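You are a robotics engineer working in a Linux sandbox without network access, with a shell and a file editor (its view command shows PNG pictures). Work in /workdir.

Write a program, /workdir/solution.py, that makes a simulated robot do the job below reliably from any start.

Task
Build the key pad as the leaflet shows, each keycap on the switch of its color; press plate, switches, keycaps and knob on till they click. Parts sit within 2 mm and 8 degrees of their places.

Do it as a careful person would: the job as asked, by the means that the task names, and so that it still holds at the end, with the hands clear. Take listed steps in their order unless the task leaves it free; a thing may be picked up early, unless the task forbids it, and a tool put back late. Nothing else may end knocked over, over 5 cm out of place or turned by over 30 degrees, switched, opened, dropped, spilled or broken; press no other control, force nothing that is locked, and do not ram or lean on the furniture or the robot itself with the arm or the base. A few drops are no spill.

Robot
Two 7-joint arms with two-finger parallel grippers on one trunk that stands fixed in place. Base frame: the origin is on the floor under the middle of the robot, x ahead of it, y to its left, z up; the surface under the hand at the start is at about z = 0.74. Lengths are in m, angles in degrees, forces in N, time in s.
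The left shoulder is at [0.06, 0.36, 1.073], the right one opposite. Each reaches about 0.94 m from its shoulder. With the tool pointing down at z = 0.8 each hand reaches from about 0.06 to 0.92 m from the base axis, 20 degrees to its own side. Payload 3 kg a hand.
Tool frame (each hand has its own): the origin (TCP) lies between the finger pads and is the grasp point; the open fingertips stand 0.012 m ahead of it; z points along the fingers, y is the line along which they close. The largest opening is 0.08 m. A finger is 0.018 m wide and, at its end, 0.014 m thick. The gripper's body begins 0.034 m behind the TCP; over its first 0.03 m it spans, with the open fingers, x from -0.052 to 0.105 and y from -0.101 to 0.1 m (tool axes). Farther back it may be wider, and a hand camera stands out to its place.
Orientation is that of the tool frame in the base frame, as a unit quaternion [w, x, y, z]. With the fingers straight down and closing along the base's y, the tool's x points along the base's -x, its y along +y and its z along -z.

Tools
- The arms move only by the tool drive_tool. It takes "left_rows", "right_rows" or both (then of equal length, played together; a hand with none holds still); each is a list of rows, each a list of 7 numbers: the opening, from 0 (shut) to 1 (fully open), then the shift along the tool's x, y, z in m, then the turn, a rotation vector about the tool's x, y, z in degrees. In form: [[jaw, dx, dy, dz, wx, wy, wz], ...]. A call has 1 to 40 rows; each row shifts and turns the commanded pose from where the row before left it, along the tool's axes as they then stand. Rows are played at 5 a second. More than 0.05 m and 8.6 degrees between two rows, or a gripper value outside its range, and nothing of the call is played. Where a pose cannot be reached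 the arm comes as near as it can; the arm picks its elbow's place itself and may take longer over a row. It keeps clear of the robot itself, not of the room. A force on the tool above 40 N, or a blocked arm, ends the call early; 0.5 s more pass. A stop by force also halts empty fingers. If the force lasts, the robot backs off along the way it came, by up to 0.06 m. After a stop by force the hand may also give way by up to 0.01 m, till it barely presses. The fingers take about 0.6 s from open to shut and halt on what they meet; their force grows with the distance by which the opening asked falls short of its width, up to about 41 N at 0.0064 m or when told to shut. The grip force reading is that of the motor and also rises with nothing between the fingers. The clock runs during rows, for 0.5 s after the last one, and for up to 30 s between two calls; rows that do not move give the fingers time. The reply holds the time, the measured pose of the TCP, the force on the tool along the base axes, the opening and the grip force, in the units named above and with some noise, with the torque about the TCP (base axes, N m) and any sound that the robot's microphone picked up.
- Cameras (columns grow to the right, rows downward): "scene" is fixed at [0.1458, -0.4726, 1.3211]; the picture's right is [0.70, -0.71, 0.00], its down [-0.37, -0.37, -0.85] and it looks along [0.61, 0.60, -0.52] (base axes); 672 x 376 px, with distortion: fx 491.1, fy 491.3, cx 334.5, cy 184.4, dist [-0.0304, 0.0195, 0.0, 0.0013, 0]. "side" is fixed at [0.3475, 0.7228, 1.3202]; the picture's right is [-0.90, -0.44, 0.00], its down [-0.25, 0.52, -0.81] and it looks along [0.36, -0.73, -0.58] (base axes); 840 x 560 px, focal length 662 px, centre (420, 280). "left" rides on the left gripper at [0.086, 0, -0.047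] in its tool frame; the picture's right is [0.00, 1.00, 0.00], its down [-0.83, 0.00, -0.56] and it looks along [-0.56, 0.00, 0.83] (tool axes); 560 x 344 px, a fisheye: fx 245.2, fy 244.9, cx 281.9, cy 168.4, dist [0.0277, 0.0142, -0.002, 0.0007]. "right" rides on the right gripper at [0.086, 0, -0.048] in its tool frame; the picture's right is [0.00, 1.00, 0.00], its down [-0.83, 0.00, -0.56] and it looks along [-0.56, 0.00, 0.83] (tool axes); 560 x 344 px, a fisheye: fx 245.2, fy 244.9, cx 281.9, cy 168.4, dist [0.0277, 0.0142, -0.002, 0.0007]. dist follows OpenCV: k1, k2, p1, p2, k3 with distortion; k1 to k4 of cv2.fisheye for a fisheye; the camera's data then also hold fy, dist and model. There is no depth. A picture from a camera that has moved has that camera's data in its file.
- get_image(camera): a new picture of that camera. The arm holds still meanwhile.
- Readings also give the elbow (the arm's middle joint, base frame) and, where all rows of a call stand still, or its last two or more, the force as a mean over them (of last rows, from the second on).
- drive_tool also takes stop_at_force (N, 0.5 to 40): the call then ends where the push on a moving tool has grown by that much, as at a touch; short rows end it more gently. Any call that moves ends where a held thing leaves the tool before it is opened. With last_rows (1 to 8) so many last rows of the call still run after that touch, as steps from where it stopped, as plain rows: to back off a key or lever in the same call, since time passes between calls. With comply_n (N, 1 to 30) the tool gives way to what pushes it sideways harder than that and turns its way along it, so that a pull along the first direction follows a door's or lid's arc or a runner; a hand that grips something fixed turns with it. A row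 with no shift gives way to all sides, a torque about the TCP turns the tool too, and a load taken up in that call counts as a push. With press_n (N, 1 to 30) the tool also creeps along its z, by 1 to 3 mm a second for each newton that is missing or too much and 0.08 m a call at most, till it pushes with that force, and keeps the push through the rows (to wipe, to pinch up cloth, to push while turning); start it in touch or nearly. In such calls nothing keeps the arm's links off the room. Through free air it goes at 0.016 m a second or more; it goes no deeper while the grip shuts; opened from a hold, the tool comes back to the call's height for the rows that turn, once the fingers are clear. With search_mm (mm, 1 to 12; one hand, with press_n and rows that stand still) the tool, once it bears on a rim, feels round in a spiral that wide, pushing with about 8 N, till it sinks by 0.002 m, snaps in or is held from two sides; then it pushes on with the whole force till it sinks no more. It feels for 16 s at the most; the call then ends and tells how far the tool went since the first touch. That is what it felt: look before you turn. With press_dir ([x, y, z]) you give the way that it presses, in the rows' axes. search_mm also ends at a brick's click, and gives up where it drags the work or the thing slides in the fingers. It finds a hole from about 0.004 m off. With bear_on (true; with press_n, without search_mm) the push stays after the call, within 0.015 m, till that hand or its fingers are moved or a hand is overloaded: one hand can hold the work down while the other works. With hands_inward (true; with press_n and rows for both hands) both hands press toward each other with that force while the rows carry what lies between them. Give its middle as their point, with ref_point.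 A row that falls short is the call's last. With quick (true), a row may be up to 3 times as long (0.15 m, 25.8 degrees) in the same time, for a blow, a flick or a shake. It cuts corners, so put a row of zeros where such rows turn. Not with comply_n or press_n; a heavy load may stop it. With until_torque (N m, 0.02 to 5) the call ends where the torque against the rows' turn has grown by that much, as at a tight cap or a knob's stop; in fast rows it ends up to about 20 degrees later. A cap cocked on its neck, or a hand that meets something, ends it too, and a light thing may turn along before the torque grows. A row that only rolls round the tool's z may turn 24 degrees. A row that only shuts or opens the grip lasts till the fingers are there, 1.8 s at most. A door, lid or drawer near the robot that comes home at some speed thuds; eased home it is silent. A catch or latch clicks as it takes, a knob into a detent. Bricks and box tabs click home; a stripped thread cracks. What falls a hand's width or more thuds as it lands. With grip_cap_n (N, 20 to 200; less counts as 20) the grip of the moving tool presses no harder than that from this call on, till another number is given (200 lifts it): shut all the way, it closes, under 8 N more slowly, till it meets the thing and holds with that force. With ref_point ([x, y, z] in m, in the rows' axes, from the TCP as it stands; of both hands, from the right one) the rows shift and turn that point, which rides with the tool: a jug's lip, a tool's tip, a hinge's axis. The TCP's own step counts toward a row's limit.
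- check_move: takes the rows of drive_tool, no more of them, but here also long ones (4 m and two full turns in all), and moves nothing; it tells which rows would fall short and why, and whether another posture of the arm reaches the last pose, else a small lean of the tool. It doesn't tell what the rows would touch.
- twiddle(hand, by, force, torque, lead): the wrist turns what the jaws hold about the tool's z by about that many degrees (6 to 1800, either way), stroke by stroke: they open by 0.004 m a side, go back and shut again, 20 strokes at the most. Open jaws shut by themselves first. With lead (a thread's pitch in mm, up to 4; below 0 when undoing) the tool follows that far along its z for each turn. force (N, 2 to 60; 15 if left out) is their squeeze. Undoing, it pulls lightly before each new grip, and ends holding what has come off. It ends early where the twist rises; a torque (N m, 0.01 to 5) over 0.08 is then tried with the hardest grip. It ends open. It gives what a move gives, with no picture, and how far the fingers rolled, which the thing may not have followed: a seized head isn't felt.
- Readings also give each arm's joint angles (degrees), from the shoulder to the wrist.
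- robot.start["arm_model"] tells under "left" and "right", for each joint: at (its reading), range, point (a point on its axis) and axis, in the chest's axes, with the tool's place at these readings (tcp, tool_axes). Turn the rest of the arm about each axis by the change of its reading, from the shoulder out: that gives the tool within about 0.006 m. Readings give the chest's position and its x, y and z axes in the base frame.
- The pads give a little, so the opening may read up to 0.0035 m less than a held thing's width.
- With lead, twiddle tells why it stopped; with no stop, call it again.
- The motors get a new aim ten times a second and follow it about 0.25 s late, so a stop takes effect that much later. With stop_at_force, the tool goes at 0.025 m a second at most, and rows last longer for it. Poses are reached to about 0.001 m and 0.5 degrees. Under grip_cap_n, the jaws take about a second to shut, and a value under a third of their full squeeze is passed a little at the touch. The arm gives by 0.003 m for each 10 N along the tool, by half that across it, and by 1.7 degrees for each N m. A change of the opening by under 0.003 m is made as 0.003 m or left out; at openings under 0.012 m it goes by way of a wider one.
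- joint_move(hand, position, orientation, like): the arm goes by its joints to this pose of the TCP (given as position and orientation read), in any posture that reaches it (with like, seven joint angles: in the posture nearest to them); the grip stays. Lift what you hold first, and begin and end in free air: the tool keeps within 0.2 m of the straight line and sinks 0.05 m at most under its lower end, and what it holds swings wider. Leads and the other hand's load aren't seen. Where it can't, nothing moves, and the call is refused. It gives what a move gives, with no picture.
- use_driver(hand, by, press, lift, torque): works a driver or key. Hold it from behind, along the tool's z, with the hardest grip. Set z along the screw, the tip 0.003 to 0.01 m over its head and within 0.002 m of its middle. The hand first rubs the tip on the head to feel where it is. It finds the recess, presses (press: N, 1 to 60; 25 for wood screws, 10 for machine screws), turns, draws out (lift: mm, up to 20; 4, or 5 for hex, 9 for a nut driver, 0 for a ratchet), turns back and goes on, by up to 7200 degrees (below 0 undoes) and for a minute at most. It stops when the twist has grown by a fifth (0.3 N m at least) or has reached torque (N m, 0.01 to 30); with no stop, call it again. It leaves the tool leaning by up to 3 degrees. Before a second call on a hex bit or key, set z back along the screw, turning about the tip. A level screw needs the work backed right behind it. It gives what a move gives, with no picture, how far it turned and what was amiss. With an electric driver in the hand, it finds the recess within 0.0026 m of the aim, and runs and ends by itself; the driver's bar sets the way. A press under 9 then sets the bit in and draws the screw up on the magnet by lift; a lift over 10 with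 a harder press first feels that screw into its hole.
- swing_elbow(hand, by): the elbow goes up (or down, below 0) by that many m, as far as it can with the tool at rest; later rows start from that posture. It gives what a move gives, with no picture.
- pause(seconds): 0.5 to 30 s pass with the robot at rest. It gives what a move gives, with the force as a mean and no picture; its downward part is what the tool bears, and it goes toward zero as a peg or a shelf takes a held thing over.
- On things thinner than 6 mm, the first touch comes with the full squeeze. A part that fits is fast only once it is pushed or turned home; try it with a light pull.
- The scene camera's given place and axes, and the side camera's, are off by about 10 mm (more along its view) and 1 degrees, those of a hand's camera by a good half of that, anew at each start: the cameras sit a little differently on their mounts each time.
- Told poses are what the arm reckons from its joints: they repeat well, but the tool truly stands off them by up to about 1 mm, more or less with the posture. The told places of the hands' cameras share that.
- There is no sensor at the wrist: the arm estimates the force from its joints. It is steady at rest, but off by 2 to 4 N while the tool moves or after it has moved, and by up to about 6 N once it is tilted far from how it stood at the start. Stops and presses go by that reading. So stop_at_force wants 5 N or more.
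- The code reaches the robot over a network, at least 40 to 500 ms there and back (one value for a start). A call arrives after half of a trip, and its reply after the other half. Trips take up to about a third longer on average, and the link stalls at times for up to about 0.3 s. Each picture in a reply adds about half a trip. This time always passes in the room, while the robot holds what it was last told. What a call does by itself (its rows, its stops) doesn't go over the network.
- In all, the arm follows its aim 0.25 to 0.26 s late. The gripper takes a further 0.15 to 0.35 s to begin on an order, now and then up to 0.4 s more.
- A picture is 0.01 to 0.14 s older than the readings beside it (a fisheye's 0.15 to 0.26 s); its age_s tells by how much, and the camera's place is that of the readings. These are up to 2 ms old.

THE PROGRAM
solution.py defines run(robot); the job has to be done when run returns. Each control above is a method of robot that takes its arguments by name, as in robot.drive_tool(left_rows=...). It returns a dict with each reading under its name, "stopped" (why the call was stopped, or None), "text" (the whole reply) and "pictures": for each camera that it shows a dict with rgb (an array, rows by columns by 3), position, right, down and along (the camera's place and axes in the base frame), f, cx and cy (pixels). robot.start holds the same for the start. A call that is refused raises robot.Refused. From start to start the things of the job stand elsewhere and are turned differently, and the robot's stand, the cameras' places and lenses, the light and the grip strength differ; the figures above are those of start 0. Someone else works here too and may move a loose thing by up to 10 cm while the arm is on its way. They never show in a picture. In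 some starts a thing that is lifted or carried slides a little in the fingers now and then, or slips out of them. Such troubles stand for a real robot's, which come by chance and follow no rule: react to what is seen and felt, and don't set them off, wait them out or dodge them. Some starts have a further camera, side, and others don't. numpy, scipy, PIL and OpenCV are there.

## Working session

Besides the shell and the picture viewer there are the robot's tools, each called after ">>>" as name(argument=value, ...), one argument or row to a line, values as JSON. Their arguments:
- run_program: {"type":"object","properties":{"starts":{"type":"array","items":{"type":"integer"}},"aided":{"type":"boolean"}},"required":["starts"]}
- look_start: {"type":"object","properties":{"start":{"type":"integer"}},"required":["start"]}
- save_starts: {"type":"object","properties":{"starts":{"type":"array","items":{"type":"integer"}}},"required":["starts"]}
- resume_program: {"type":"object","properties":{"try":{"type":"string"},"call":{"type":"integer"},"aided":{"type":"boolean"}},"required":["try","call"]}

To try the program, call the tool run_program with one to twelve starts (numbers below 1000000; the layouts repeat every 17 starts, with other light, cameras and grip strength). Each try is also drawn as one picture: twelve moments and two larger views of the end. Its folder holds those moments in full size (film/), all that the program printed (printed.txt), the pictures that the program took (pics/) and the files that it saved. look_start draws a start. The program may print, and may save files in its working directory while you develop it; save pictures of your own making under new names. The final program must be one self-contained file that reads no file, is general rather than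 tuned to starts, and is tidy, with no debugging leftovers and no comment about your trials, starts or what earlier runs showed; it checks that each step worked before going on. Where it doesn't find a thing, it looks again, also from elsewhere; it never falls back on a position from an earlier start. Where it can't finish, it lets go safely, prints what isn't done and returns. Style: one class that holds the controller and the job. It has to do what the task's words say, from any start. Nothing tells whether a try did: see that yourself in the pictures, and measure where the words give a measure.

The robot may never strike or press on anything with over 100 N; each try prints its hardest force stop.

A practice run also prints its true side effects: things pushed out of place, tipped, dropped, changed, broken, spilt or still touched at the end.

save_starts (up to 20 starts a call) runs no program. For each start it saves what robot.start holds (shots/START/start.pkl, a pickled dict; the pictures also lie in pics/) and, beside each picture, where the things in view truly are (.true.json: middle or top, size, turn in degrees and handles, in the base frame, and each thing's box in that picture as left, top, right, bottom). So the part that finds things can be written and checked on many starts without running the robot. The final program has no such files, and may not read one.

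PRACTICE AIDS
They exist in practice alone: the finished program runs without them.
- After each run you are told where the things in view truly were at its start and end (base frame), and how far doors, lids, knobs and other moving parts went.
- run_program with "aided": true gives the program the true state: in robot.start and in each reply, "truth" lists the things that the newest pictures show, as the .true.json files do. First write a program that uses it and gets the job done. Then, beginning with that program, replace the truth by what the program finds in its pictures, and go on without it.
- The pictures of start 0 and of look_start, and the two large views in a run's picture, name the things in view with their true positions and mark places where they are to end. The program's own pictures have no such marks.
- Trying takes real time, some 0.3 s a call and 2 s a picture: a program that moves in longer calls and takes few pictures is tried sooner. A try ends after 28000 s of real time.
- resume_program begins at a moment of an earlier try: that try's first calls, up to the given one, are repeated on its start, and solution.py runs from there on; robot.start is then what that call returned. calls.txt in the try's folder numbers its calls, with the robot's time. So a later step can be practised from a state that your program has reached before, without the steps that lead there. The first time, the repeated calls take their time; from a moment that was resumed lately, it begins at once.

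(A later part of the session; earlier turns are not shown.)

```bash
cd /workdir; cat src/b_search.py src/c_parts.py src/d_space.py
```

```text
# ---------------------------------------------------------------------------- searching the table

def feature(view, name):
    """A picture of one quality, on a scale on which steps compare across lighting."""
    if name not in view.features:
        red, green, blue = np.log(cv2.GaussianBlur(view.light, (0, 0), 0.8) + 0.01).transpose(2, 0, 1)
        shade = np.log(view.light.mean(2) + 0.01)
        view.features.update(shade=shade, greenish=green - red, warm=cv2.dilate(red - blue, np.ones((3, 3))),
                             vivid=np.ptp([red, green, blue], axis=0),
                             lines=cv2.dilate(shade, np.ones((3, 3))))
    return view.features[name]


def on_leaflet(points):
    """Points of the pad (mm) where the leaflet's view from above shows them, in the leaflet's frame."""
    across, up = 100 + 0.92 * points[:, 0] / MM, 46 + 0.92 * points[:, 1] / MM
    return np.c_[across, up * np.sin(LEAFLET_LEAN), up * np.cos(LEAFLET_LEAN)] * MM


def probes_of(kind):
    """What marks a body: a list of (feature, step, points where it is higher, points where it is lower)."""
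    def border(width, depth, count, gap, z=0):
        points, normals = square(0 * UP, width, depth, z, count, 0.75)
        return points - normals * gap * MM, points + normals * gap * MM

    if kind == "plate":
        holes = np.vstack([KEYS, SHAFT])
        return [("shade", 0.7, np.vstack([holes + [13 * MM, 0, 0], holes - [13 * MM, 0, 0]]), np.vstack([holes, holes])),
                ("shade", 0.3, *border(132, 58, 3, 5))]
    if kind == "board":
        lines, ways = join([square(key, 12, 12, 0, 1, 0) for key in KEYS])
        encoder, out = square(SHAFT, 8, 8, 6, 1, 0)
        return [("lines", 0.6, lines, lines + ways * 7 * MM), ("lines", 0.6, lines, lines - ways * 6 * MM),
                ("lines", 0.6, encoder, encoder * [1, 1, 0] + out * [12 * MM, 15 * MM, 0])]
    if kind == "base":
        beside = np.vstack([POSTS * [0.7, 1, 1], POSTS * [1, 0, 1]]) + 14 * MM * UP
        return [("shade", 0.6, *border(146, 74, 4, 6, 12)[::-1]),
                ("warm", 0.7, np.tile(POSTS, (2, 1)) + 18 * MM * UP, beside)]
    if kind == "tray":
        return [("greenish", 0.15, *border(*TRAY_SHAPE[:2], 6, 7, 8)[::-1])]
    frame = border(140, 68, 3, 0)[0]
    return [("shade", 0.7, on_leaflet(border(140, 68, 3, 9)[1]), on_leaflet(frame)),
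            ("vivid", 0.6, on_leaflet(KEYS), on_leaflet(KEYS * [0, 1, 0] + [36 * MM, 0, 0])),
            ("vivid", 0.6, on_leaflet(KEYS), on_leaflet(KEYS * [1, 0, 0]))]


def search(kind, view, middle, span, cell, count=1):
    """The best matches of a level body whose origin lies within 'span' of a point, at its height."""
    probes = probes_of(kind)
    pad = int(max(norm(points).max() for probe in probes for points in probe[2:]) / cell) + 2
    nx, ny = (2 * np.array(span) / cell).astype(int) + 1
    corner = np.array(middle) - [*span, 0]
    grid = np.dstack([*np.meshgrid(np.arange(-pad, nx + pad), np.arange(-pad, ny + pad), indexing="ij"),
                      np.zeros((nx + 2 * pad, ny + 2 * pad))]) * cell + corner
    maps = {}

    def shifted(name, point):
        level = round(point[2] / (2 * MM))
        if (name, level) not in maps:
            uv = project(view, grid + level * 2 * MM * UP)
            maps[name, level] = np.where(in_picture(view, uv), sample(feature(view, name), uv), np.nan)
        i, j = np.round(point[:2] / cell).astype(int) + pad
        return maps[name, level][i:i + nx, j:j + ny]

    best, yaws = np.full((nx, ny), -1.0), np.zeros((nx, ny))
    for yaw in range(0, 180 if kind in ("base", "tray") else 360, 4):
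        R, score = rot("z", yaw), 1.0
        for name, step, highs, lows in probes:
            total = sum(np.fmax(np.tanh((shifted(name, a) - shifted(name, b)) / step), -0.2)
                        for a, b in zip(highs @ R.T, lows @ R.T))
            score = score * np.maximum(total / len(highs), 0)
        yaws[score > best], best = yaw, np.maximum(best, score)
    found = []
    for _ in range(count):
        i, j = np.unravel_index(cv2.GaussianBlur(best, (0, 0), 0.8).argmax(), best.shape)
        found.append(body(kind, corner + [i * cell, j * cell, 0], rot("z", yaws[i, j])))
        found[-1].score = best[i, j] ** (1 / len(probes))
        cv2.circle(best, (int(j), int(i)), int((0.12 if kind == "tray" else 0.04) / cell), 0, -1)
    return found


def colours_on(leaflet, view):
    """The colours of the keys in the leaflet's view from above, or None if they aren't plain to see."""
    colours = []
    for key in KEYS:
        uv = project(view, on_leaflet(ring(key, 3, 0, 8)[0]) @ leaflet.R.T + leaflet.p)
        shares = {colour: np.median(sample(painted(view, colour), uv[None])) for colour in HUES}
        colours += [colour for colour in HUES if shares[colour] > 0.2 and in_picture(view, uv).all()]
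    return colours if sorted(colours) == sorted(HUES) else None


# ---------------------------------------------------------------------------- small parts

def heart(part):
    return part.p + part.R[:, 2] * HEART[part.kind]


def lay_out(view, middle, span, cell, others, below=0):
    """The pixels that show a level square round a point, and which of them see on to a depth below it."""
    steps = np.arange(-round(span / cell), round(span / cell) + 1) * cell
    grid = middle + np.dstack([*np.meshgrid(steps, steps), np.zeros((len(steps),) * 2)])
    uv, few = project(view, grid), grid[::3, ::3]
    few = few + (few - view.p) * below / (view.p[2] - middle[2])
    behind = hidden(view.p, few.reshape(-1, 3), view.blocks + boxes_of(*others)).reshape(few.shape[:2])
    sight = in_picture(view, uv) & ~behind.repeat(3, 0).repeat(3, 1)[:len(steps), :len(steps)]
    return uv, sight & (grid[..., 2] < view.p[2] - 0.45 * norm(grid - view.p))


def evidence(view, colour, uv, close=False):
    """What speaks for a part: its colour (-1 to 1); for the knob, edges with twice their angle as the phase.

    In a close look the colour is judged by how the middle stands out from its surroundings.
    """
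    if colour:
        vivid, least, weight = sample(painted(view, colour), uv), HUES[colour][2], 1
        if close:
            rim = norm(np.dstack(np.indices(vivid.shape)) / len(vivid) - 0.5)
            inside, outside = np.percentile(vivid[rim < 0.13], 65), np.percentile(vivid[abs(rim - 0.3) < 0.05], 65)
            least, weight = min(least + 0.03, (inside + outside) / 2), np.clip((inside - outside) / 0.15, 0, 1)
        return np.clip((vivid - least) * 24, -1, 1) * weight
    gy, gx = np.gradient(sample(feature(view, "shade"), uv))
    tensor = cv2.GaussianBlur(np.dstack([gx * gx - gy * gy, 2 * gx * gy, gx * gx + gy * gy]), (0, 0), 0.7)
    plain = np.clip(-np.max([evidence(view, name, uv) for name in HUES], 0), 0, 1)
    return (tensor[..., 0] + 1j * tensor[..., 1]) / (tensor[..., 2] + 0.04 ** 2) * cv2.erode(plain, np.ones((3, 3)))


def correlate(image, kernel):
    return fftconvolve(image, kernel[::-1, ::-1].conj(), "same").real


def spots(colour, layouts, cell, least):
    """Where the views agree on a patch of a colour, or on the knob's top: a list of (cell, strength)."""
    steps = np.arange(-round(13 * MM / cell), round(13 * MM / cell) + 1) * cell / MM
    offsets = steps + 1j * steps[:, None]
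    kernel = np.exp(-(np.abs(offsets) / 7.5) ** 3 if colour
                    else 2j * np.angle(offsets) - (np.abs(offsets) - KNOB_SHAPE[0]) ** 2)
    kernel /= np.abs(kernel).sum()
    total = sum(correlate(evidence(view, colour, uv) * sight, kernel) for view, uv, sight in layouts)
    seen = sum(correlate(sight * 1.0, np.abs(kernel)) for _, _, sight in layouts)
    score = (total + seen * bool(colour)) / (1 + bool(colour)) / np.maximum(seen, 1.7)
    found = []
    for _ in range(4):
        row, column = np.unravel_index(score.argmax(), score.shape)
        if score[row, column] > least:
            found.append((np.array([column, row]) - len(score) // 2, score[row, column]))
        cv2.circle(score, (int(column), int(row)), int(13 * MM / cell), 0, -1)
    return found


def sketch(part, view, shadow, size):
    """How a part shows in the evidence; shadow maps points to the cells of a square of that size."""
    if part.kind == "knob":
        image = np.zeros((size, size), complex)
        points, tangents, _ = edges_of(part, view)["any"]
        if tilt_of(part.R) % 135 > 45:
            flutes, out = join([ring(0 * UP, KNOB_SHAPE[2], z, 24) for z in (5.5, 11)])
            flutes = flutes[out @ unit((view.p - part.p) @ part.R) > 0.5]
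            points, tangents = np.vstack([points, flutes]), np.vstack([tangents, np.tile(UP, (len(flutes), 1))])
        a, b = (shadow(q @ part.R.T + part.p) for q in (points, points + tangents * MM))
        columns, rows = np.clip(np.round(a).astype(int), 0, size - 1).T
        image[rows, columns] = -np.exp(2j * np.arctan2(*(b - a).T[::-1])) * 10
        return image
    image, height = np.zeros((size, size), np.uint8), (view.p - part.p) @ part.R[:, 2] / MM
    layers = [(taper, 255) for taper in TAPERS[part.kind]] + [(HOUSING, 0), (STEM, 0)] * (part.kind == "switch")
    for taper, paint in sorted(layers, key=lambda layer: -max(layer[0][2] - height, height - layer[0][3])):
        blur = np.array([1, 1, 0, 0]) * (-1.2 if paint else 0.8)
        corners = shadow(taper_corners(*taper + blur) @ part.R.T + part.p)
        cv2.fillConvexPoly(image, cv2.convexHull(np.round(corners * 16).astype(np.int32)), paint, cv2.LINE_8, 4)
    return image / 255


def looks_right(part, view):
    """Whether a view shows no colour on the knob, on a switch's stem and in a keycap's socket, but on a keycap's top."""
    def colours(radius, z):
        return sample(painted(view, part.colour), project(view, ring(0 * UP, radius, z, 12)[0] @ part.R.T + part.p)[None])

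    if part.kind == "knob":
        return all(evidence(view, colour, project(view, heart(part))[None, None])[0, 0] < 0.5 for colour in HUES)
    if part.kind == "switch":
        return tilt_of(part.R) > 75 or colours(1, 14).min() < 0.8 * np.median(colours(5, 11))
    facing = unit(view.p - heart(part)) @ part.R[:, 2]
    *middle, rim = (colours(radius, TAPERS["keycap"][-1][3] * (facing > 0)) for radius in (0.7, 2, 3.2, 5.8))
    return abs(facing) < 0.5 or (np.min(middle) < 0.5 * np.percentile(rim, 25)) == (facing < 0)


def in_line(part, point, views):
    """Whether most views show a part in line with a point."""
    return np.mean([hidden(view.p, (2 * point - view.p)[None], boxes_of(part))[0] for view in views]) > 0.5


def hollow_end(knob, views):
    """Below 0 if the views show the knob's hole in its underside or none in its top, above 0 if the reverse."""
    vote, circles = 0, np.array([ring(0 * UP, radius, 0, 12)[0] for radius in (1, 2.5, 6.3)])
    for view in views:
        facing = unit(view.p - heart(knob)) @ knob.R[:, 2]
        end = heart(knob) + np.sign(facing) * HEART["knob"] * knob.R[:, 2]
        shades = sample(feature(view, "shade"), project(view, end + circles @ knob.R.T))
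        contrast = max(shades[2].min() - shades[:2].min(), shades[:2].max() - shades[2].max())
        vote += facing * (abs(facing) > 0.3) * np.clip(contrast - 0.2, -0.2, 0.4)
    return vote


def attitudes(tilts):
    """The ways a square part can lie at some tilts."""
    return [rot("z", yaw) @ rot("y", tilt) for tilt in tilts for yaw in range(0, 360 if tilt % 180 else 90, 15)]


def identify(colour, spot, views, others):
    """The part of a colour (the knob, if None) that best explains the views round a spot."""
    cell, half = 0.6 * MM, 50
    looks = []
    for view in views:
        uv, sight = lay_out(view, spot, half * cell, cell, others)
        if sight[half - 15:half + 16, half - 15:half + 16].mean() > 0.6:
            looks.append((view, evidence(view, colour, uv, True) * sight))
    looks = sorted(looks, key=lambda look: norm(look[0].p - spot))[:4]
    if len(looks) < 2:
        return None
    shifts = np.array(list(product(range(-6, 7), range(-6, 7), range(-6, 7, 2)))) * MM

    def shadow(view, points):
        rays = points - view.p
        return (view.p + rays * ((spot[2] - view.p[2]) / rays[:, 2:]) - spot)[:, :2] / cell + half

    def place(kind, R):
        part, total = body(kind, spot - R[:, 2] * HEART[kind], R, colour), 0
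        for view, image in looks:
            kernel = sketch(part, view, lambda points: shadow(view, points) - 20, 61)
            total = total + sample(correlate(image, kernel), shadow(view, spot + shifts)[None])[0]
        part.p, part.match = part.p + shifts[total.argmax()], total.max()
        return part

    def refine(part):
        fit([part], [view for view, _ in looks], (2, 2, 2, 10, 10, 10), others, (4, 3, 2, 1.5))
        sketches = np.array([sketch(part, view, lambda points: shadow(view, points), 2 * half + 1) for view, _ in looks])
        seen = sketches * [lay_out(view, spot, half * cell, cell, others, (spot - heart(part))[2])[1] for view, _ in looks]
        part.match = (seen.conj() * [image for _, image in looks]).real.sum()
        part.cover = part.match / max(np.abs(seen).sum(), 0.6 * np.abs(sketches).sum(), 1)
        if np.mean([looks_right(part, view) for view, _ in looks]) < 0.5:
            part.match = part.cover = 0
        return part

    def merit(part):
        explained = part.match / max(1, *(other.match for other in tried)) if colour else part.cover / 2
        return explained + 0.5 * part.score + 0.06 * (tilt_of(part.R) < 20)

    tried, most = [], 0
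    for tilts in ((0, 180), (30, 65, 100, 135)) if colour else ((0,), (90,)):
        for kind in TAPERS if colour else ["knob"]:
            placings = sorted((place(kind, R) for R in attitudes(tilts)), key=lambda part: -part.match)
            most = max(most, placings[0].match * bool(colour))
            rough = [next(part for part in placings if abs(tilt_of(part.R) - tilt) < 1) for tilt in tilts]
            tried += [refine(part) for part in rough if part.match > 0.6 * most or not tried]
        best = max(tried, key=merit)
        if best.score > 0.85 and best.cover > 0.8:
            break
    if not colour and hollow_end(best, [view for view, _ in looks]) > 0:
        best.p, best.R = 2 * heart(best) - best.p, best.R @ rot("y", 180)
    best.worth = best.score + best.cover
    return best


# ---------------------------------------------------------------------------- room to move

# In mm: the gripper's body, its camera, the flange and the last link; the forearm with its bulge; the upper arm.
HAND_BULK = [((-46, -101, -110), (33, 101, -34)), ((33, -20, -46), (86, 20, -34)), ((-52, -20, -100), (106, 20, -46)),
             slab(50, 90, -150, -105), slab(50, 50, -270, -150)]
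FOREARM_BULK = [((-390, -60, -62), (50, 60, 62)), ((-220, -130, -55), (50, 0, 55))]
UPPER_ARM_BULK = ((0, -110, -68), (380, 110, 68))


def finger_boxes(tool, narrow, wide):
    """The room that the fingers take between two openings."""
    a, b = narrow / 2 / MM, wide / 2 / MM
    return [box(tool, (-w, s * (a + inner), z0), (w, s * (b + outer), z1)) for s in (-1, 1)
            for w, inner, outer, z0, z1 in ((9, 0, 14, -8, TIP / MM), (11, 4, 30, -40, -6))]


def clearance(boxes, obstacles, far=30 * MM):
    """The least gap between some boxes and a stack of others, below 0 where they overlap."""
    (pa, Ra, ha), (pb, Rb, hb) = stack(boxes), obstacles
    outside = np.abs(np.einsum("nmi,mij->nmj", pa[:, None] - pb, Rb)) - hb
    i, j = np.nonzero(norm(np.maximum(outside, 0)) - norm(ha)[:, None] < far)
    if not len(i):
        return far
    a, b = Ra[i].transpose(0, 2, 1), Rb[j].transpose(0, 2, 1)
    axes = np.concatenate([a, b, np.cross(a[:, :, None], b[:, None]).reshape(-1, 9, 3)], 1)
    size = norm(axes)
    apart = (np.abs(axes @ (pa[i] - pb[j])[..., None]) - np.abs(axes @ Ra[i]) @ ha[i][..., None]
             - np.abs(axes @ Rb[j]) @ hb[j][..., None])[..., 0]
    return min(far, np.where(size > 0.02, apart / np.maximum(size, 0.02), -1).max(1).min())


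def pointing(yaw, lean=(0, 0, 0)):
    """The tool's axes: down, turned by yaw (at 0 its camera is toward the robot), then leant."""
    return turn(lean) @ rot("z", yaw) @ TOOL_DOWN


def yaw_and_lean(R):
    axis = np.cross(-UP, R[:, 2])
    lean = unit(axis) * np.arctan2(norm(axis), -R[2, 2])
    return yaw_of(turn(-lean) @ R @ TOOL_DOWN), lean


def describe_arm(name, start):
    """An arm's measures, and the place of its camera in the tool's frame."""
    model = start["arm_model"][name]
    points = np.array(model["point"])
    chest = np.array(start["chest position"])
    back = (points[4] - model["tcp"]) @ np.array(model["tool_axes"][2])
    twist = np.sort(np.array(model["range"][6]) * -np.sign(np.dot(model["axis"][6], model["tool_axes"][2])))
    return Record(name=name, shoulder=chest + points[1], upper=norm(points[3] - points[1]),
                  fore=norm(points[4] - points[3]), length=-back, twist=twist,
                  offset=np.sqrt(norm(points[4] - model["tcp"]) ** 2 - back ** 2),
                  side=np.sign(points[1][1]), mount=np.zeros(6), level=None, jaw=1.0, held=None, view=None)


def is_too_far(arm, tool, stretch):
    return norm(tool.p - arm.length * tool.R[:, 2] - arm.shoulder) > stretch + arm.offset


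def posture(arm, tool):
    """How the arm stands, elbow up, at a pose of the tool: stretch, bend of the wrist, twist of the last joint, links."""
    z = tool.R[:, 2]
    flange = tool.p - arm.length * z
    forearm = unit(flange - arm.shoulder)
    for _ in range(3):
        pivot = unit(np.cross(forearm, z))
        wrist = flange - arm.offset * np.cross(z, pivot)
        stretch = norm(wrist - arm.shoulder)
        line = (wrist - arm.shoulder) / stretch
        along = (stretch ** 2 + arm.upper ** 2 - arm.fore ** 2) / (2 * stretch)
        elbow = arm.shoulder + line * along + unit(UP - line * line[2]) * np.sqrt(max(arm.upper ** 2 - along ** 2, 0))
        forearm = unit(unit(wrist - elbow) - 0.2 * UP)
    middle = arm.twist.mean()
    twist = middle + wrap(-np.degrees(np.arctan2(*(pivot @ tool.R)[:2])) - middle)
    upper = unit(elbow - arm.shoulder)
    outward = unit(np.cross(UP, line))
    links = [box(body("link", wrist, np.array([forearm, pivot * arm.side, np.cross(forearm, pivot)]).T), *corners)
             for corners in FOREARM_BULK]
    links.append(box(body("link", arm.shoulder, np.array([upper, outward, np.cross(upper, outward)]).T), *UPPER_ARM_BULK))
    return Record(stretch=stretch, bend=np.cross(forearm, z) @ outward, twist=twist, links=links, elbow=elbow)


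def between(arm, a, b, shift, angle):
    """Poses from one to another in bounded steps, turning the way that the last joint allows."""
    (yaw_a, lean_a), (yaw_b, lean_b) = yaw_and_lean(a.R), yaw_and_lean(b.R)
    twist = posture(arm, b).twist - posture(arm, a).twist
    swing = twist + wrap(yaw_b - yaw_a - twist)
    count = int(max(norm(b.p - a.p) / shift, np.hypot(swing, np.degrees(norm(lean_b - lean_a))) / angle)) + 1
    return [body("tool", a.p + s * (b.p - a.p), pointing(yaw_a + s * swing, lean_a + s * (lean_b - lean_a)))
            for s in np.arange(1, count + 1) / count]


def lowest(boxes):
    middles, R, half = stack(boxes)
    return (middles[:, 2] - (np.abs(R[:, 2]) * half).sum(1)).min()


def rightings(held):
    """The leans of the tool about its closing line, those first at which what it holds is most upright."""
    return sorted(range(LEANS[0], LEANS[1] + 1, 2), key=lambda lean: tilt_of(TOOL_DOWN @ rot("y", lean) @ held.R))


def grips_of(part):
    """The ways to take a part, with their costs. With a square grip it can be put into its seat."""
    sizes, large, upright = FITS[part.kind], part.kind not in HEART, tilt_of(part.R) < 25
    swings = range(0, 360, 180 if large else 15 if part.kind == "knob" else 90)
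    shifts = (0, 12, -12, 25, -25, 38, -38) if large else (0, 2, -2, 4, -4, 7, -7)
    skews = (0, 6, -6, 12, -12, 18, -18) if large and upright else (0, 18, -18, 35, -35) if part.kind in TAPERS else (0,)
    loose = sizes.depths[1:] if large else sizes.depths if upright else np.array([2.5, 1, -0.6]) * MM
    if upright and part.kind == "switch":
        loose = [3.3 * MM, *loose]
    grips = []
    for swing, skew, lean in product(swings, skews, (0, -8, 8, -15, 15, -22, 22, 26, 30, 38, *LEANS)):
        R = part.R @ rot("z", swing) @ TOOL_DOWN
        slant = 0 if upright else np.degrees(np.arcsin(abs(R[2, 1])))
        if slant > (8 if part.kind == "knob" else 46):
            continue
        R = (R if upright else pointing(heading(R[:, 1]) - 90)) @ rot("x" if large else "z", skew) @ rot("y", lean)
        up = part.R[:, 2] @ R
        pitch = np.degrees(np.arctan2(up[0], -up[2]))
        cost = (abs(skew) + slant) / 4 + (abs(lean) / 12 if upright else max(pitch - LEANS[1], LEANS[0] - pitch, 0) / 2)
        width = sizes.width * (1 if part.kind == "knob" else np.abs(R[:, 1] @ part.R) @ [1, 1, 0.8 * (not large)])
        ahead, aside, tips = R[:, 2], (part.R if large else R)[:, 0], part.p + part.R[:, 2] * sizes.waist
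        if large:
            tips = tips + ahead * abs(ahead @ part.R[:, 1]) * sizes.width / 2
        elif upright:
            # Leaning fingers grip with their lowest corner, so that has to come toward the part's middle.
            ahead, aside, slope = -part.R[:, 2], np.cross(R[:, 1], -part.R[:, 2]), R[:, 2] - up[2] * part.R[:, 2]
            tips = tips + 9 * MM * (slope - norm(slope) * ahead)
        exact = sizes.depths if upright and lean == skew == 0 else []
        for (rank, depth), shift in product([*enumerate(exact), *enumerate(loose, len(exact))], shifts):
            grips.append(Record(p=tips + ahead * depth + aside * shift * MM - TIP * R[:, 2], R=R, span=width,
                                width=min(sizes.width, width), middle=sizes.waist * UP,
                                deeper=large * (sizes.depths[0] - depth), square=rank < len(exact) and abs(shift) != 7,
                                awkward=not large and (skew != 0 or upright and abs(lean) > 15),
                                cost=cost + rank * (1 + abs(lean) / 8) + abs(shift) / (15 if large else 2)))
    for swing, lean in product(range(0, 360, 90), (0, -15, 15) if part.kind == "board" else ()):
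        R, middle = part.R @ rot("z", swing) @ TOOL_DOWN @ rot("y", lean), SHAFT + 4 * MM * UP
        grips.append(Record(p=part.p + part.R @ middle + R[:, 2] * ((2 - abs(lean) / 7) * MM - TIP), R=R, width=14 * MM,
                            span=14 * MM, middle=middle, deeper=0, square=False, awkward=False, cost=abs(lean) / 5))
    return grips


def gripped(part, tool, middle):
    """A part in the tool's frame, once the fingers have centred a point of it and turned its sides their way."""
    held = relative(part, tool)
    centred = (held.p + held.R @ middle) * [1, 0, 1]
    if part.kind != "knob":
        side = max((sign * axis for axis in held.R.T[:2] for sign in (1, -1)), key=lambda axis: axis[1])
        held.R = turn(unit(np.cross(side, [0, 1, 0])) * np.arccos(min(side[1], 1))) @ held.R
    held.p = centred - held.R @ middle
    return held
```

```bash
cd /workdir; cat src/e_move.py src/f_look.py
```

```text
# ---------------------------------------------------------------------------- the robot and its job

class KeyPadBuilder:
    """Controls the robot and builds the key pad. A step that goes wrong raises RuntimeError."""

    def __init__(self, robot):
        self.robot = robot
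        self.readings = dict(robot.start)
        self.arms = [describe_arm(name, robot.start) for name in ("left", "right")]
        self.arm = self.builder = self.arms[0]
        self.things = {"table": body("table", TABLE * UP)}
        self.pad = "base"
        self.colours = []
        self.todo = ["the whole pad"]
        self.bad_grips, self.tries, self.doubted, self.jam = [], 0, False, 0
        self.clicks, self.pops, self.spent = 0, 0, Counter()
        self.chance = np.random.default_rng(0)

    # ------------------------------------------------------------------------ moving

    def tool(self):
        w, x, y, z = self.readings[self.arm.name + "_orientation"]
        return body("tool", self.readings[self.arm.name + "_position"], Rotation.from_quat([x, y, z, w]).as_matrix())

    def width(self):
        return self.readings[self.arm.name + "_gripper_width"]

    def force(self):
        name = self.arm.name
        return np.array(self.readings.get(name + "_mean force", self.readings[name + "_ft_force"]))

    def call(self, control, **arguments):
        """Uses one of the robot's controls; counts the clicks of parts going home and the pops of parts coming loose."""
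        reply = getattr(self.robot, control)(**arguments)
        heard = " ".join(line for line in reply["text"].splitlines() if line.startswith("heard"))
        self.clicks += heard.count("snap") + heard.count("click")
        self.pops += heard.count("pop")
        return reply

    def play(self, poses, rest, **options):
        """Drives the hand through the poses, then rests for some rows; tells whether a force stopped it."""
        rows, last = [], self.tool()
        for pose in poses + [poses[-1] if poses else last] * rest:
            step = relative(pose, last)
            rows.append([self.arm.jaw, *step.p.tolist(), *np.degrees(turn_of(step.R)).tolist()])
            last = pose
        for first in range(0, len(rows), 40):
            self.readings = self.call("drive_tool", **{self.arm.name + "_rows": rows[first:first + 40]}, **options)
            stopped = self.readings["stopped"]
            if stopped and "left the tool" in stopped:
                self.note_loss()
            if stopped:
                return True
        return False

    def note_loss(self):
        """The held part has left the fingers: it is to be looked for under them."""
        if self.arm.held:
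            part = placed(self.arm.held, self.tool())
            self.things[part.name] = body(part.kind, [*part.p[:2], TABLE + 3 * MM], rot("z", yaw_of(part.R)), part.colour)
            self.arm.held = None
            raise RuntimeError(f"the {part.name} has slipped out of the fingers")

    def go(self, goal, step=10 * MM, rest=2, **options):
        """A short straight move. It is made in whole millimetres, as the arm rounds its aim to them."""
        start = self.tool()
        R = goal.R if norm(turn_of(start.R.T @ goal.R)) > 0.007 else start.R
        end = body("tool", start.p + np.round(goal.p - start.p, 3), R)
        return self.play(between(self.arm, start, end, step, 6), rest, **options)

    def shift(self, way, **options):
        tool = self.tool()
        return self.go(body("tool", tool.p + way, tool.R), **options)

    def settle(self, goal):
        """Comes as near to a pose as the arm can aim."""
        for leeway in (0.6, 0.6, 0.6, 0.7, 0.8, 1):
            if self.go(goal, 5 * MM):
                raise RuntimeError("the hand has met something on its way")
            if np.abs(self.tool().p - goal.p).max() < leeway * MM:
                return

    def set_jaw(self, opening, rest=5):
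        self.arm.jaw = float(np.clip(opening / OPENING, 0, 1))
        self.play([], rest)

    def obstacles(self, *but):
        return stack(boxes_of(*(part for name, thing in self.things.items() if name not in but
                                for part in with_load(thing))))

    def in_reach(self, arm, pose, obstacles, stretch=STRETCH, passing=False):
        """Whether an arm can take a pose, or just pass it, with its links and the gripper's body clear of everything."""
        if is_too_far(arm, pose, stretch):
            return False
        stand = posture(arm, pose)
        return (stand.stretch < stretch and (passing or stand.bend > 0.05 and arm.twist[0] + 8 < stand.twist < arm.twist[1] - 8)
                and clearance([box(pose, *corners) for corners in HAND_BULK] + stand.links, obstacles, 5 * MM) > 4 * MM)

    def held_boxes(self, pose):
        return boxes_of(placed(self.arm.held, pose)) if self.arm.held else []

    def front_boxes(self, pose, play):
        """The room that the fingers take if they open by some play, with what they hold."""
        return finger_boxes(pose, self.width(), self.width() + play) + self.held_boxes(pose)

    def is_free(self, pose, obstacles, passing=False):
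        """Whether the hand can take or pass a pose, with room to spare for its fingers and what they hold."""
        boxes = self.front_boxes(pose, max(self.arm.jaw * OPENING - self.width(), 0))
        return (lowest(boxes) > TABLE + 25 * MM and clearance(boxes, obstacles, 8 * MM) > 7 * MM
                and self.in_reach(self.arm, pose, obstacles, STRETCH + 0.012 * passing, passing))

    def raise_elbow(self):
        """The elbow strays as the hand turns: this brings it back up, clear of the leaflet."""
        if norm(self.readings[self.arm.name + "_elbow"] - posture(self.arm, self.tool()).elbow) > 40 * MM:
            self.readings = self.call("swing_elbow", hand=self.arm.name, by=0.3)

    def travel(self, goal, rest=4):
        """Goes up as far as is needed, across, and down to a pose."""
        arm, start, obstacles = self.arm, self.tool(), self.obstacles()
        turning = abs(posture(arm, goal).twist - posture(arm, start).twist) > 45
        for level in np.arange(min(start.p[2], goal.p[2]), PARK[2] + 0.05, 8 * MM):
            a, b = (body("tool", [*pose.p[:2], max(pose.p[2], level)], pose.R) for pose in (start, goal))
            if all(self.is_free(pose, obstacles, passing=True) for pose in between(arm, a, b, 10 * MM, 6)[::-1]):
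                break
        else:
            raise RuntimeError("there is no free way for the hand")
        stops = [start, raised(a, 0.03 * turning), raised(b, 0.03 * turning), goal]
        legs = [between(arm, first, last, 0.015 if arm.held else 0.035, 7.5) + [last]
                if norm(last.p - first.p) > 1e-4 or first is stops[1] else [] for first, last in zip(stops, stops[1:])]
        for poses, rows in ((legs[0] + legs[1], 1), (legs[2], rest - 1)) if turning else ((sum(legs, []), rest - 1),):
            if self.play(poses, rows):
                raise RuntimeError("the hand has met something on its way")
            if rows == 1:
                self.raise_elbow()
        miss = relative(self.tool(), goal)
        if norm(miss.p) > 6 * MM or norm(turn_of(miss.R)) > 0.05:
            raise RuntimeError("the hand has not reached its aim")

    def park(self):
        self.travel(body("tool", PARK * [1, self.arm.side, 1], TOOL_DOWN), rest=2)

    def use(self, arm):
        """Lets one arm work; the other one makes room."""
        if arm is not self.arm:
            self.park()
            self.arm = arm
            self.things["table"].p[2] = arm.level or TABLE

    # ------------------------------------------------------------------------ looking

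    def hand_view(self, picture):
        view, tool = make_view(picture), self.tool()
        set_mount(view, self.arm.mount)
        view.tool, view.blocks = tool, blinds(tool, self.width()) + self.held_boxes(tool)
        self.arm.view = view
        return view

    def look(self):
        return self.hand_view(self.call("get_image", camera=self.arm.name)["pictures"][self.arm.name])

    def would_see(self, pose, points):
        """The share of the points that the hand's camera would show from a pose."""
        view = Record(**vars(self.arm.view))
        camera = placed(relative(body("camera", view.p, view.R), view.tool), pose)
        view.p, view.R = camera.p, camera.R
        blocks = blinds(pose, self.width()) + self.held_boxes(pose)
        return np.mean(in_picture(view, project(view, points), 12) & ~hidden(view.p, points, blocks))

    def view(self, point, at, yaw=None, lean=(0, 0, 0)):
        """Takes a picture with a point at a place (mm) in the tool's frame, or as near to that as can be."""
        yaw = yaw_and_lean(self.tool().R)[0] if yaw is None else yaw
        obstacles, inward = self.obstacles(), unit((self.arm.shoulder - point) * [1, 1, 0])
        points = ring(point, 12, 0, 6)[0]
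        changes = product((0, 15, -15, 30, -30, 60, -60, 90, -90, 135, -135, 180), (0, 10, 20, 40, 70), (0, 15, 30, 50, 80, 120))
        for swing, up, back in sorted(changes, key=lambda change: abs(change[0]) + change[1] * 1.5 + change[2] * 1.2):
            R = pointing(yaw + swing) @ turn(np.radians(lean))
            pose = body("tool", point - R @ np.array(at) * MM + (up * UP + back * inward) * MM, R)
            if self.is_free(pose, obstacles) and self.would_see(pose, points) == 1:
                self.travel(pose)
                return self.look()
        raise RuntimeError("there is no place to look from")

    def others(self, *but):
        """The things that can hide part of another."""
        return [part for name, thing in self.things.items() if name not in but and name != "table"
                for part in with_load(thing) if part.kind not in HEART or part.score or part is not thing]

    def survey(self):
        """Finds the leaflet, the trays and the large parts in the first pictures."""
        pictures = self.robot.start["pictures"]
        views = [make_view(pictures[name]) for name in ("scene", "side") if name in pictures]
        for self.arm in self.arms:
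            views.append(self.hand_view(pictures[self.arm.name]))
        for kind, level in LEVELS.items():
            self.things[kind] = max((search(kind, view, ROOM[0] + level * UP, *ROOM[1:])[0]
                                     for view in (views if kind == "leaflet" else views[-2:])), key=lambda m: m.score)
        self.builder, self.helper = sorted(self.arms, key=lambda arm: norm(arm.shoulder - self.things["base"].p))
        for arm in self.arms:
            tray = max(search("tray", arm.view, *ROOM, count=2), key=lambda tray: tray.p[1] * arm.side)
            self.things[arm.name + " tray"] = tray
        self.arm = self.helper
        self.use(self.builder)

    def match(self, name, view, span):
        """The pose of a large thing that lies within a span of where it was, or None."""
        old, table = self.things[name], self.things["table"].p[2]
        levels = [0] if old.kind not in FITS else [FITS[name].seat] if name == self.pad else np.array([4, 16, 28, 40]) * MM
        thing = max((search(old.kind, view, [*old.p[:2], table + level], (span, span), 2 * MM)[0] for level in levels),
                    key=lambda m: m.score)
        if old.kind == "base" and thing.R[:, 0] @ old.R[:, 0] < 0:
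            thing.R = thing.R @ rot("z", 180)
        thing.load, likeness = old.load, thing.score
        lean = 6 if old.kind in ("board", "plate") else 1
        fit([thing], [view], (8, 8, 8, lean, lean, 4), self.others(name), (12, 8, 5, 3, 2))
        return thing if likeness > 0.5 and thing.score > 0.5 else None

    def track(self, name, views, slack=(3, 3, 2, 1, 1, 2)):
        """Refines the pose of a large thing; tells whether the views bear it out."""
        thing = copy(self.things[name])
        fit([thing], views, slack, self.others(name), (8, 5, 3, 2, 1.5))
        if thing.score < 0.62 or thing.edges < 20:
            return False
        self.things[name] = thing
        return True

    def sight(self, name, at, yaw):
        """Gets a large thing into view. If it isn't where it was, it is looked for from higher up."""
        for height in (180, 300, 0):
            view = self.view(self.things[name].p, at, yaw)
            thing = self.match(name, view, 0.11)
            if thing and norm(thing.p - self.things[name].p) > 30 * MM:
                self.things[name] = thing
                view = self.view(thing.p, at, yaw)
                thing = self.match(name, view, 0.03)
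            if thing:
                self.things[name] = thing
                return view
            if height:
                view = self.view(self.things[name].p, (20, at[1], height), yaw + height / 4)
                self.things[name] = self.match(name, view, height * MM) or self.things[name]
        raise RuntimeError(f"the {name} is not to be seen")

    def locate(self, name, yaw):
        """Measures the pose of a large thing from two sides."""
        views = [self.sight(name, (10, 35, 85), yaw)]
        views.append(self.view(self.things[name].p, (10, -35, 85), yaw))
        if not self.track(name, views, (3, 3, 3, 3, 3, 2)):
            raise RuntimeError(f"the views of the {name} don't agree")
        return views

    def calibrate(self, name):
        """Finds how the hand's camera sits on its mount, from views all round the plate or a tray."""
        arm, height = self.arm, 75 if name == "plate" else 115
        arm.mount[:], yaw = 0, heading(self.things[name].p - arm.shoulder)
        views = [self.sight(name, (25, 0, height) if name == "plate" else (-10, 0, 160), yaw)]
        rough = self.things[name]
        for swing, aside, lean in ((20, 0, (0, 0, 0)), (75, 70, (0, 0, 0)), (75, -70, (0, 0, 0)), (110, 0, (18, 0, 0)),
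                                   (180, -60, (0, 0, 0)), (180, 60, (0, 0, 0)), (140, 0, (-18, -15, 0))):
            views.append(self.view(rough.p, (25, aside, height), yaw - arm.side * swing, lean))
        for swing in (0, 90):
            thing, arm.mount[:] = body(rough.kind, rough.p, rough.R @ rot("z", swing)), 0
            for count in range(1, len(views) + 1):
                set_mount(views[count - 1], arm.mount)
                fit([thing], views[:count], (8, 8, 8, 3, 3, 4), self.others(name), (16, 12, 8, 5, 3, 2, 1.5), arm.mount)
            if thing.score > 0.85:
                self.things[name] = thing
                return views
        raise RuntimeError(f"the views of the {name} don't agree")

    def read_leaflet(self):
        """Learns from the leaflet which colour goes where."""
        for height, aside in ((110, 0), (150, 30), (90, -30)):
            old = self.things["leaflet"]
            panel = old.p + old.R @ on_leaflet(np.zeros((1, 3)))[0]
            view = self.view(panel, (-20, aside, height), yaw_of(old.R) + 90)
            leaflet = search("leaflet", view, old.p, (0.11, 0.11), 2 * MM)[0]
            self.colours = colours_on(leaflet, view)
            if leaflet.score > 0.75 and self.colours:
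                self.things["leaflet"] = leaflet
                self.track("leaflet", [view], (5, 5, 0.5, 0.1, 0.1, 3))
                return
        raise RuntimeError("the leaflet could not be read")

    def seeds(self, views, middle, span, large):
        """Places round a point where a small part may be, by colour (None for the knob)."""
        seeds, cell = {colour: [] for colour in [*HUES, None]}, 1.3 * MM
        for level in (10, 18, 26, 34, 44):
            centre = np.array([*middle[:2], self.things["table"].p[2] + level * MM])
            if level > 18 and all(norm(thing.p - centre) > span + 0.08 for thing in large if thing.kind in FITS or
                                  thing.kind == "base"):
                break
            layouts = [(view, *lay_out(view, centre, span, cell, large)) for view in views]
            for colour in seeds:
                # A switch that lies on its head shows little of its colour.
                least = 0.1 if self.todo[0] == f"{colour} switch" else 0.3
                if colour or level > 10:
                    seeds[colour] += [(strength, centre + [*where * cell, 0 if colour else -8 * MM])
                                      for where, strength in spots(colour, layouts, cell, least)]
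        return {colour: [seed for _, seed in sorted(found, key=lambda spot: -spot[0])[:8]]
                for colour, found in seeds.items()}

    def is_likely(self, part, fixed):
        """Whether a small part fits its views well enough and lies on something, not in it."""
        knob, lying = part.kind == "knob", tilt_of(part.R) % 135 > 45
        if part.score < 0.5 or part.cover < 0.3 + 0.1 * knob or part.worth < 1.05 + 0.1 * knob or knob and lying and self.todo[0] != "knob":
            return False
        walls = stack(boxes_of(self.things["table"], *(other for other in fixed if other.kind != "board" or lying)))
        return (clearance(boxes_of(raised(part, 5 * MM)), walls) > -3 * MM
                and clearance(boxes_of(part), self.obstacles(part.name)) < 6 * MM)

    def follow_tray(self, name, views, span):
        """Keeps up with a tray, which may have been moved."""
        old, slack = self.things[name], (4, 4, 0.5, 0.1, 0.1, 2)
        if not self.track(name, views, slack):
            self.things[name] = self.match(name, views[-1], min(span, 0.11)) or old
            if not self.track(name, views, slack):
                self.things[name] = old

    def scan(self, views, middle, span):
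        """Notes the loose small parts that some views show round a point; gives their names."""
        for arm in self.arms:
            if norm(self.things[arm.name + " tray"].p - middle) < span + 0.15:
                self.follow_tray(arm.name + " tray", views, span)
        loose = [thing for thing in self.things.values() if thing.kind in HEART]
        fixed, found = self.others(*(thing.name for thing in loose)), []
        # A keycap may hide its own switch.
        shown = [part for part in fixed if part.kind != "switch" or self.todo[0] != f"{part.colour} keycap"]
        for colour, seeds in self.seeds(views, middle, span, shown).items():
            for seed in [heart(old) for old in loose if old.colour == colour and norm(old.p - middle) < span] + seeds:
                sure = [part for part in shown if part.kind in HEART] + [part for part in found if part.worth > 1.4]
                if any(in_line(part, seed, views) for part in sure if colour in (None, part.colour)):
                    continue
                part = identify(colour, seed, views, shown + [other for other in found if other.colour != colour])
                if part and part.name not in [other.name for other in fixed] and self.is_likely(part, shown):
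                    rivals = [other.name for other in found if other.name == part.name or other.colour == colour
                              and (in_line(other, heart(part), views) or in_line(part, heart(other), views))]
                    if all(other.worth < part.worth for other in found if other.name in rivals):
                        found = [other for other in found if other.name not in rivals] + [part]
        for old in loose:
            if any(norm(heart(old) - heart(part)) < 12 * MM for part in found):
                del self.things[old.name]
        for part in found:
            flat = body(part.kind, part.p, rot("z", yaw_of(part.R)), part.colour)
            fit([flat], views, (1, 1, 1, 0, 0, 3), shown + [other for other in found if other is not part], (3, 2, 1.5))
            self.things[part.name] = flat if tilt_of(part.R) < 20 and flat.score > part.score - 0.12 else part
        return [part.name for part in found]

    def inspect(self, name, yaw):
        """Looks closely at where a part is thought to be; gives the views if it is there."""
        point = heart(self.things[name])
        views = [self.view(point, at, yaw) for at in ((50, 45, 50), (25, -40, 50))]
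        if name not in self.scan(views, point, 55 * MM):
            return None
        return views if norm(heart(self.things[name]) - point) < 15 * MM else self.inspect(name, yaw)

    def hunt(self, name):
        """Looks for a small part: first round where it was, then all over the table."""
        start = self.things.get(name, self.things[self.helper.name + " tray"]).p * [1, 1, 0] + TABLE * UP
        places = [np.array([x, y, TABLE]) for x in (0.45, 0.64, 0.83) for y in np.arange(-0.5, 0.51, 0.2)]
        for place in [start] + sorted(places, key=lambda place: norm(place - start)):
            self.engage(min(self.arms, key=lambda arm: norm(arm.shoulder - place) - 0.08 * (arm is self.arm)))
            yaw = heading(place - self.arm.shoulder) + self.chance.uniform(-15, 15)
            try:
                views = [self.view(place, (-15, aside, 130), yaw + swing)
                         for aside, swing in ((50, 0), (-50, 0), (0, -90 * self.arm.side))]
            except RuntimeError:
                continue
            if name in self.scan(views, place, 0.17) and self.inspect(name, yaw):
                return
        self.spent[name] += PATIENCE / 4
        raise RuntimeError(f"the {name} is not to be found")

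    def engage(self, arm):
        """Lets an arm work; before its first task the helper gets to know its camera and the small parts."""
        self.use(arm)
        if arm.level is None:
            name = arm.name + " tray"
            views = self.calibrate(name)
            arm.level = self.things["table"].p[2] = self.things[name].p[2]
            self.scan(views, self.things[name].p, 0.2)
```

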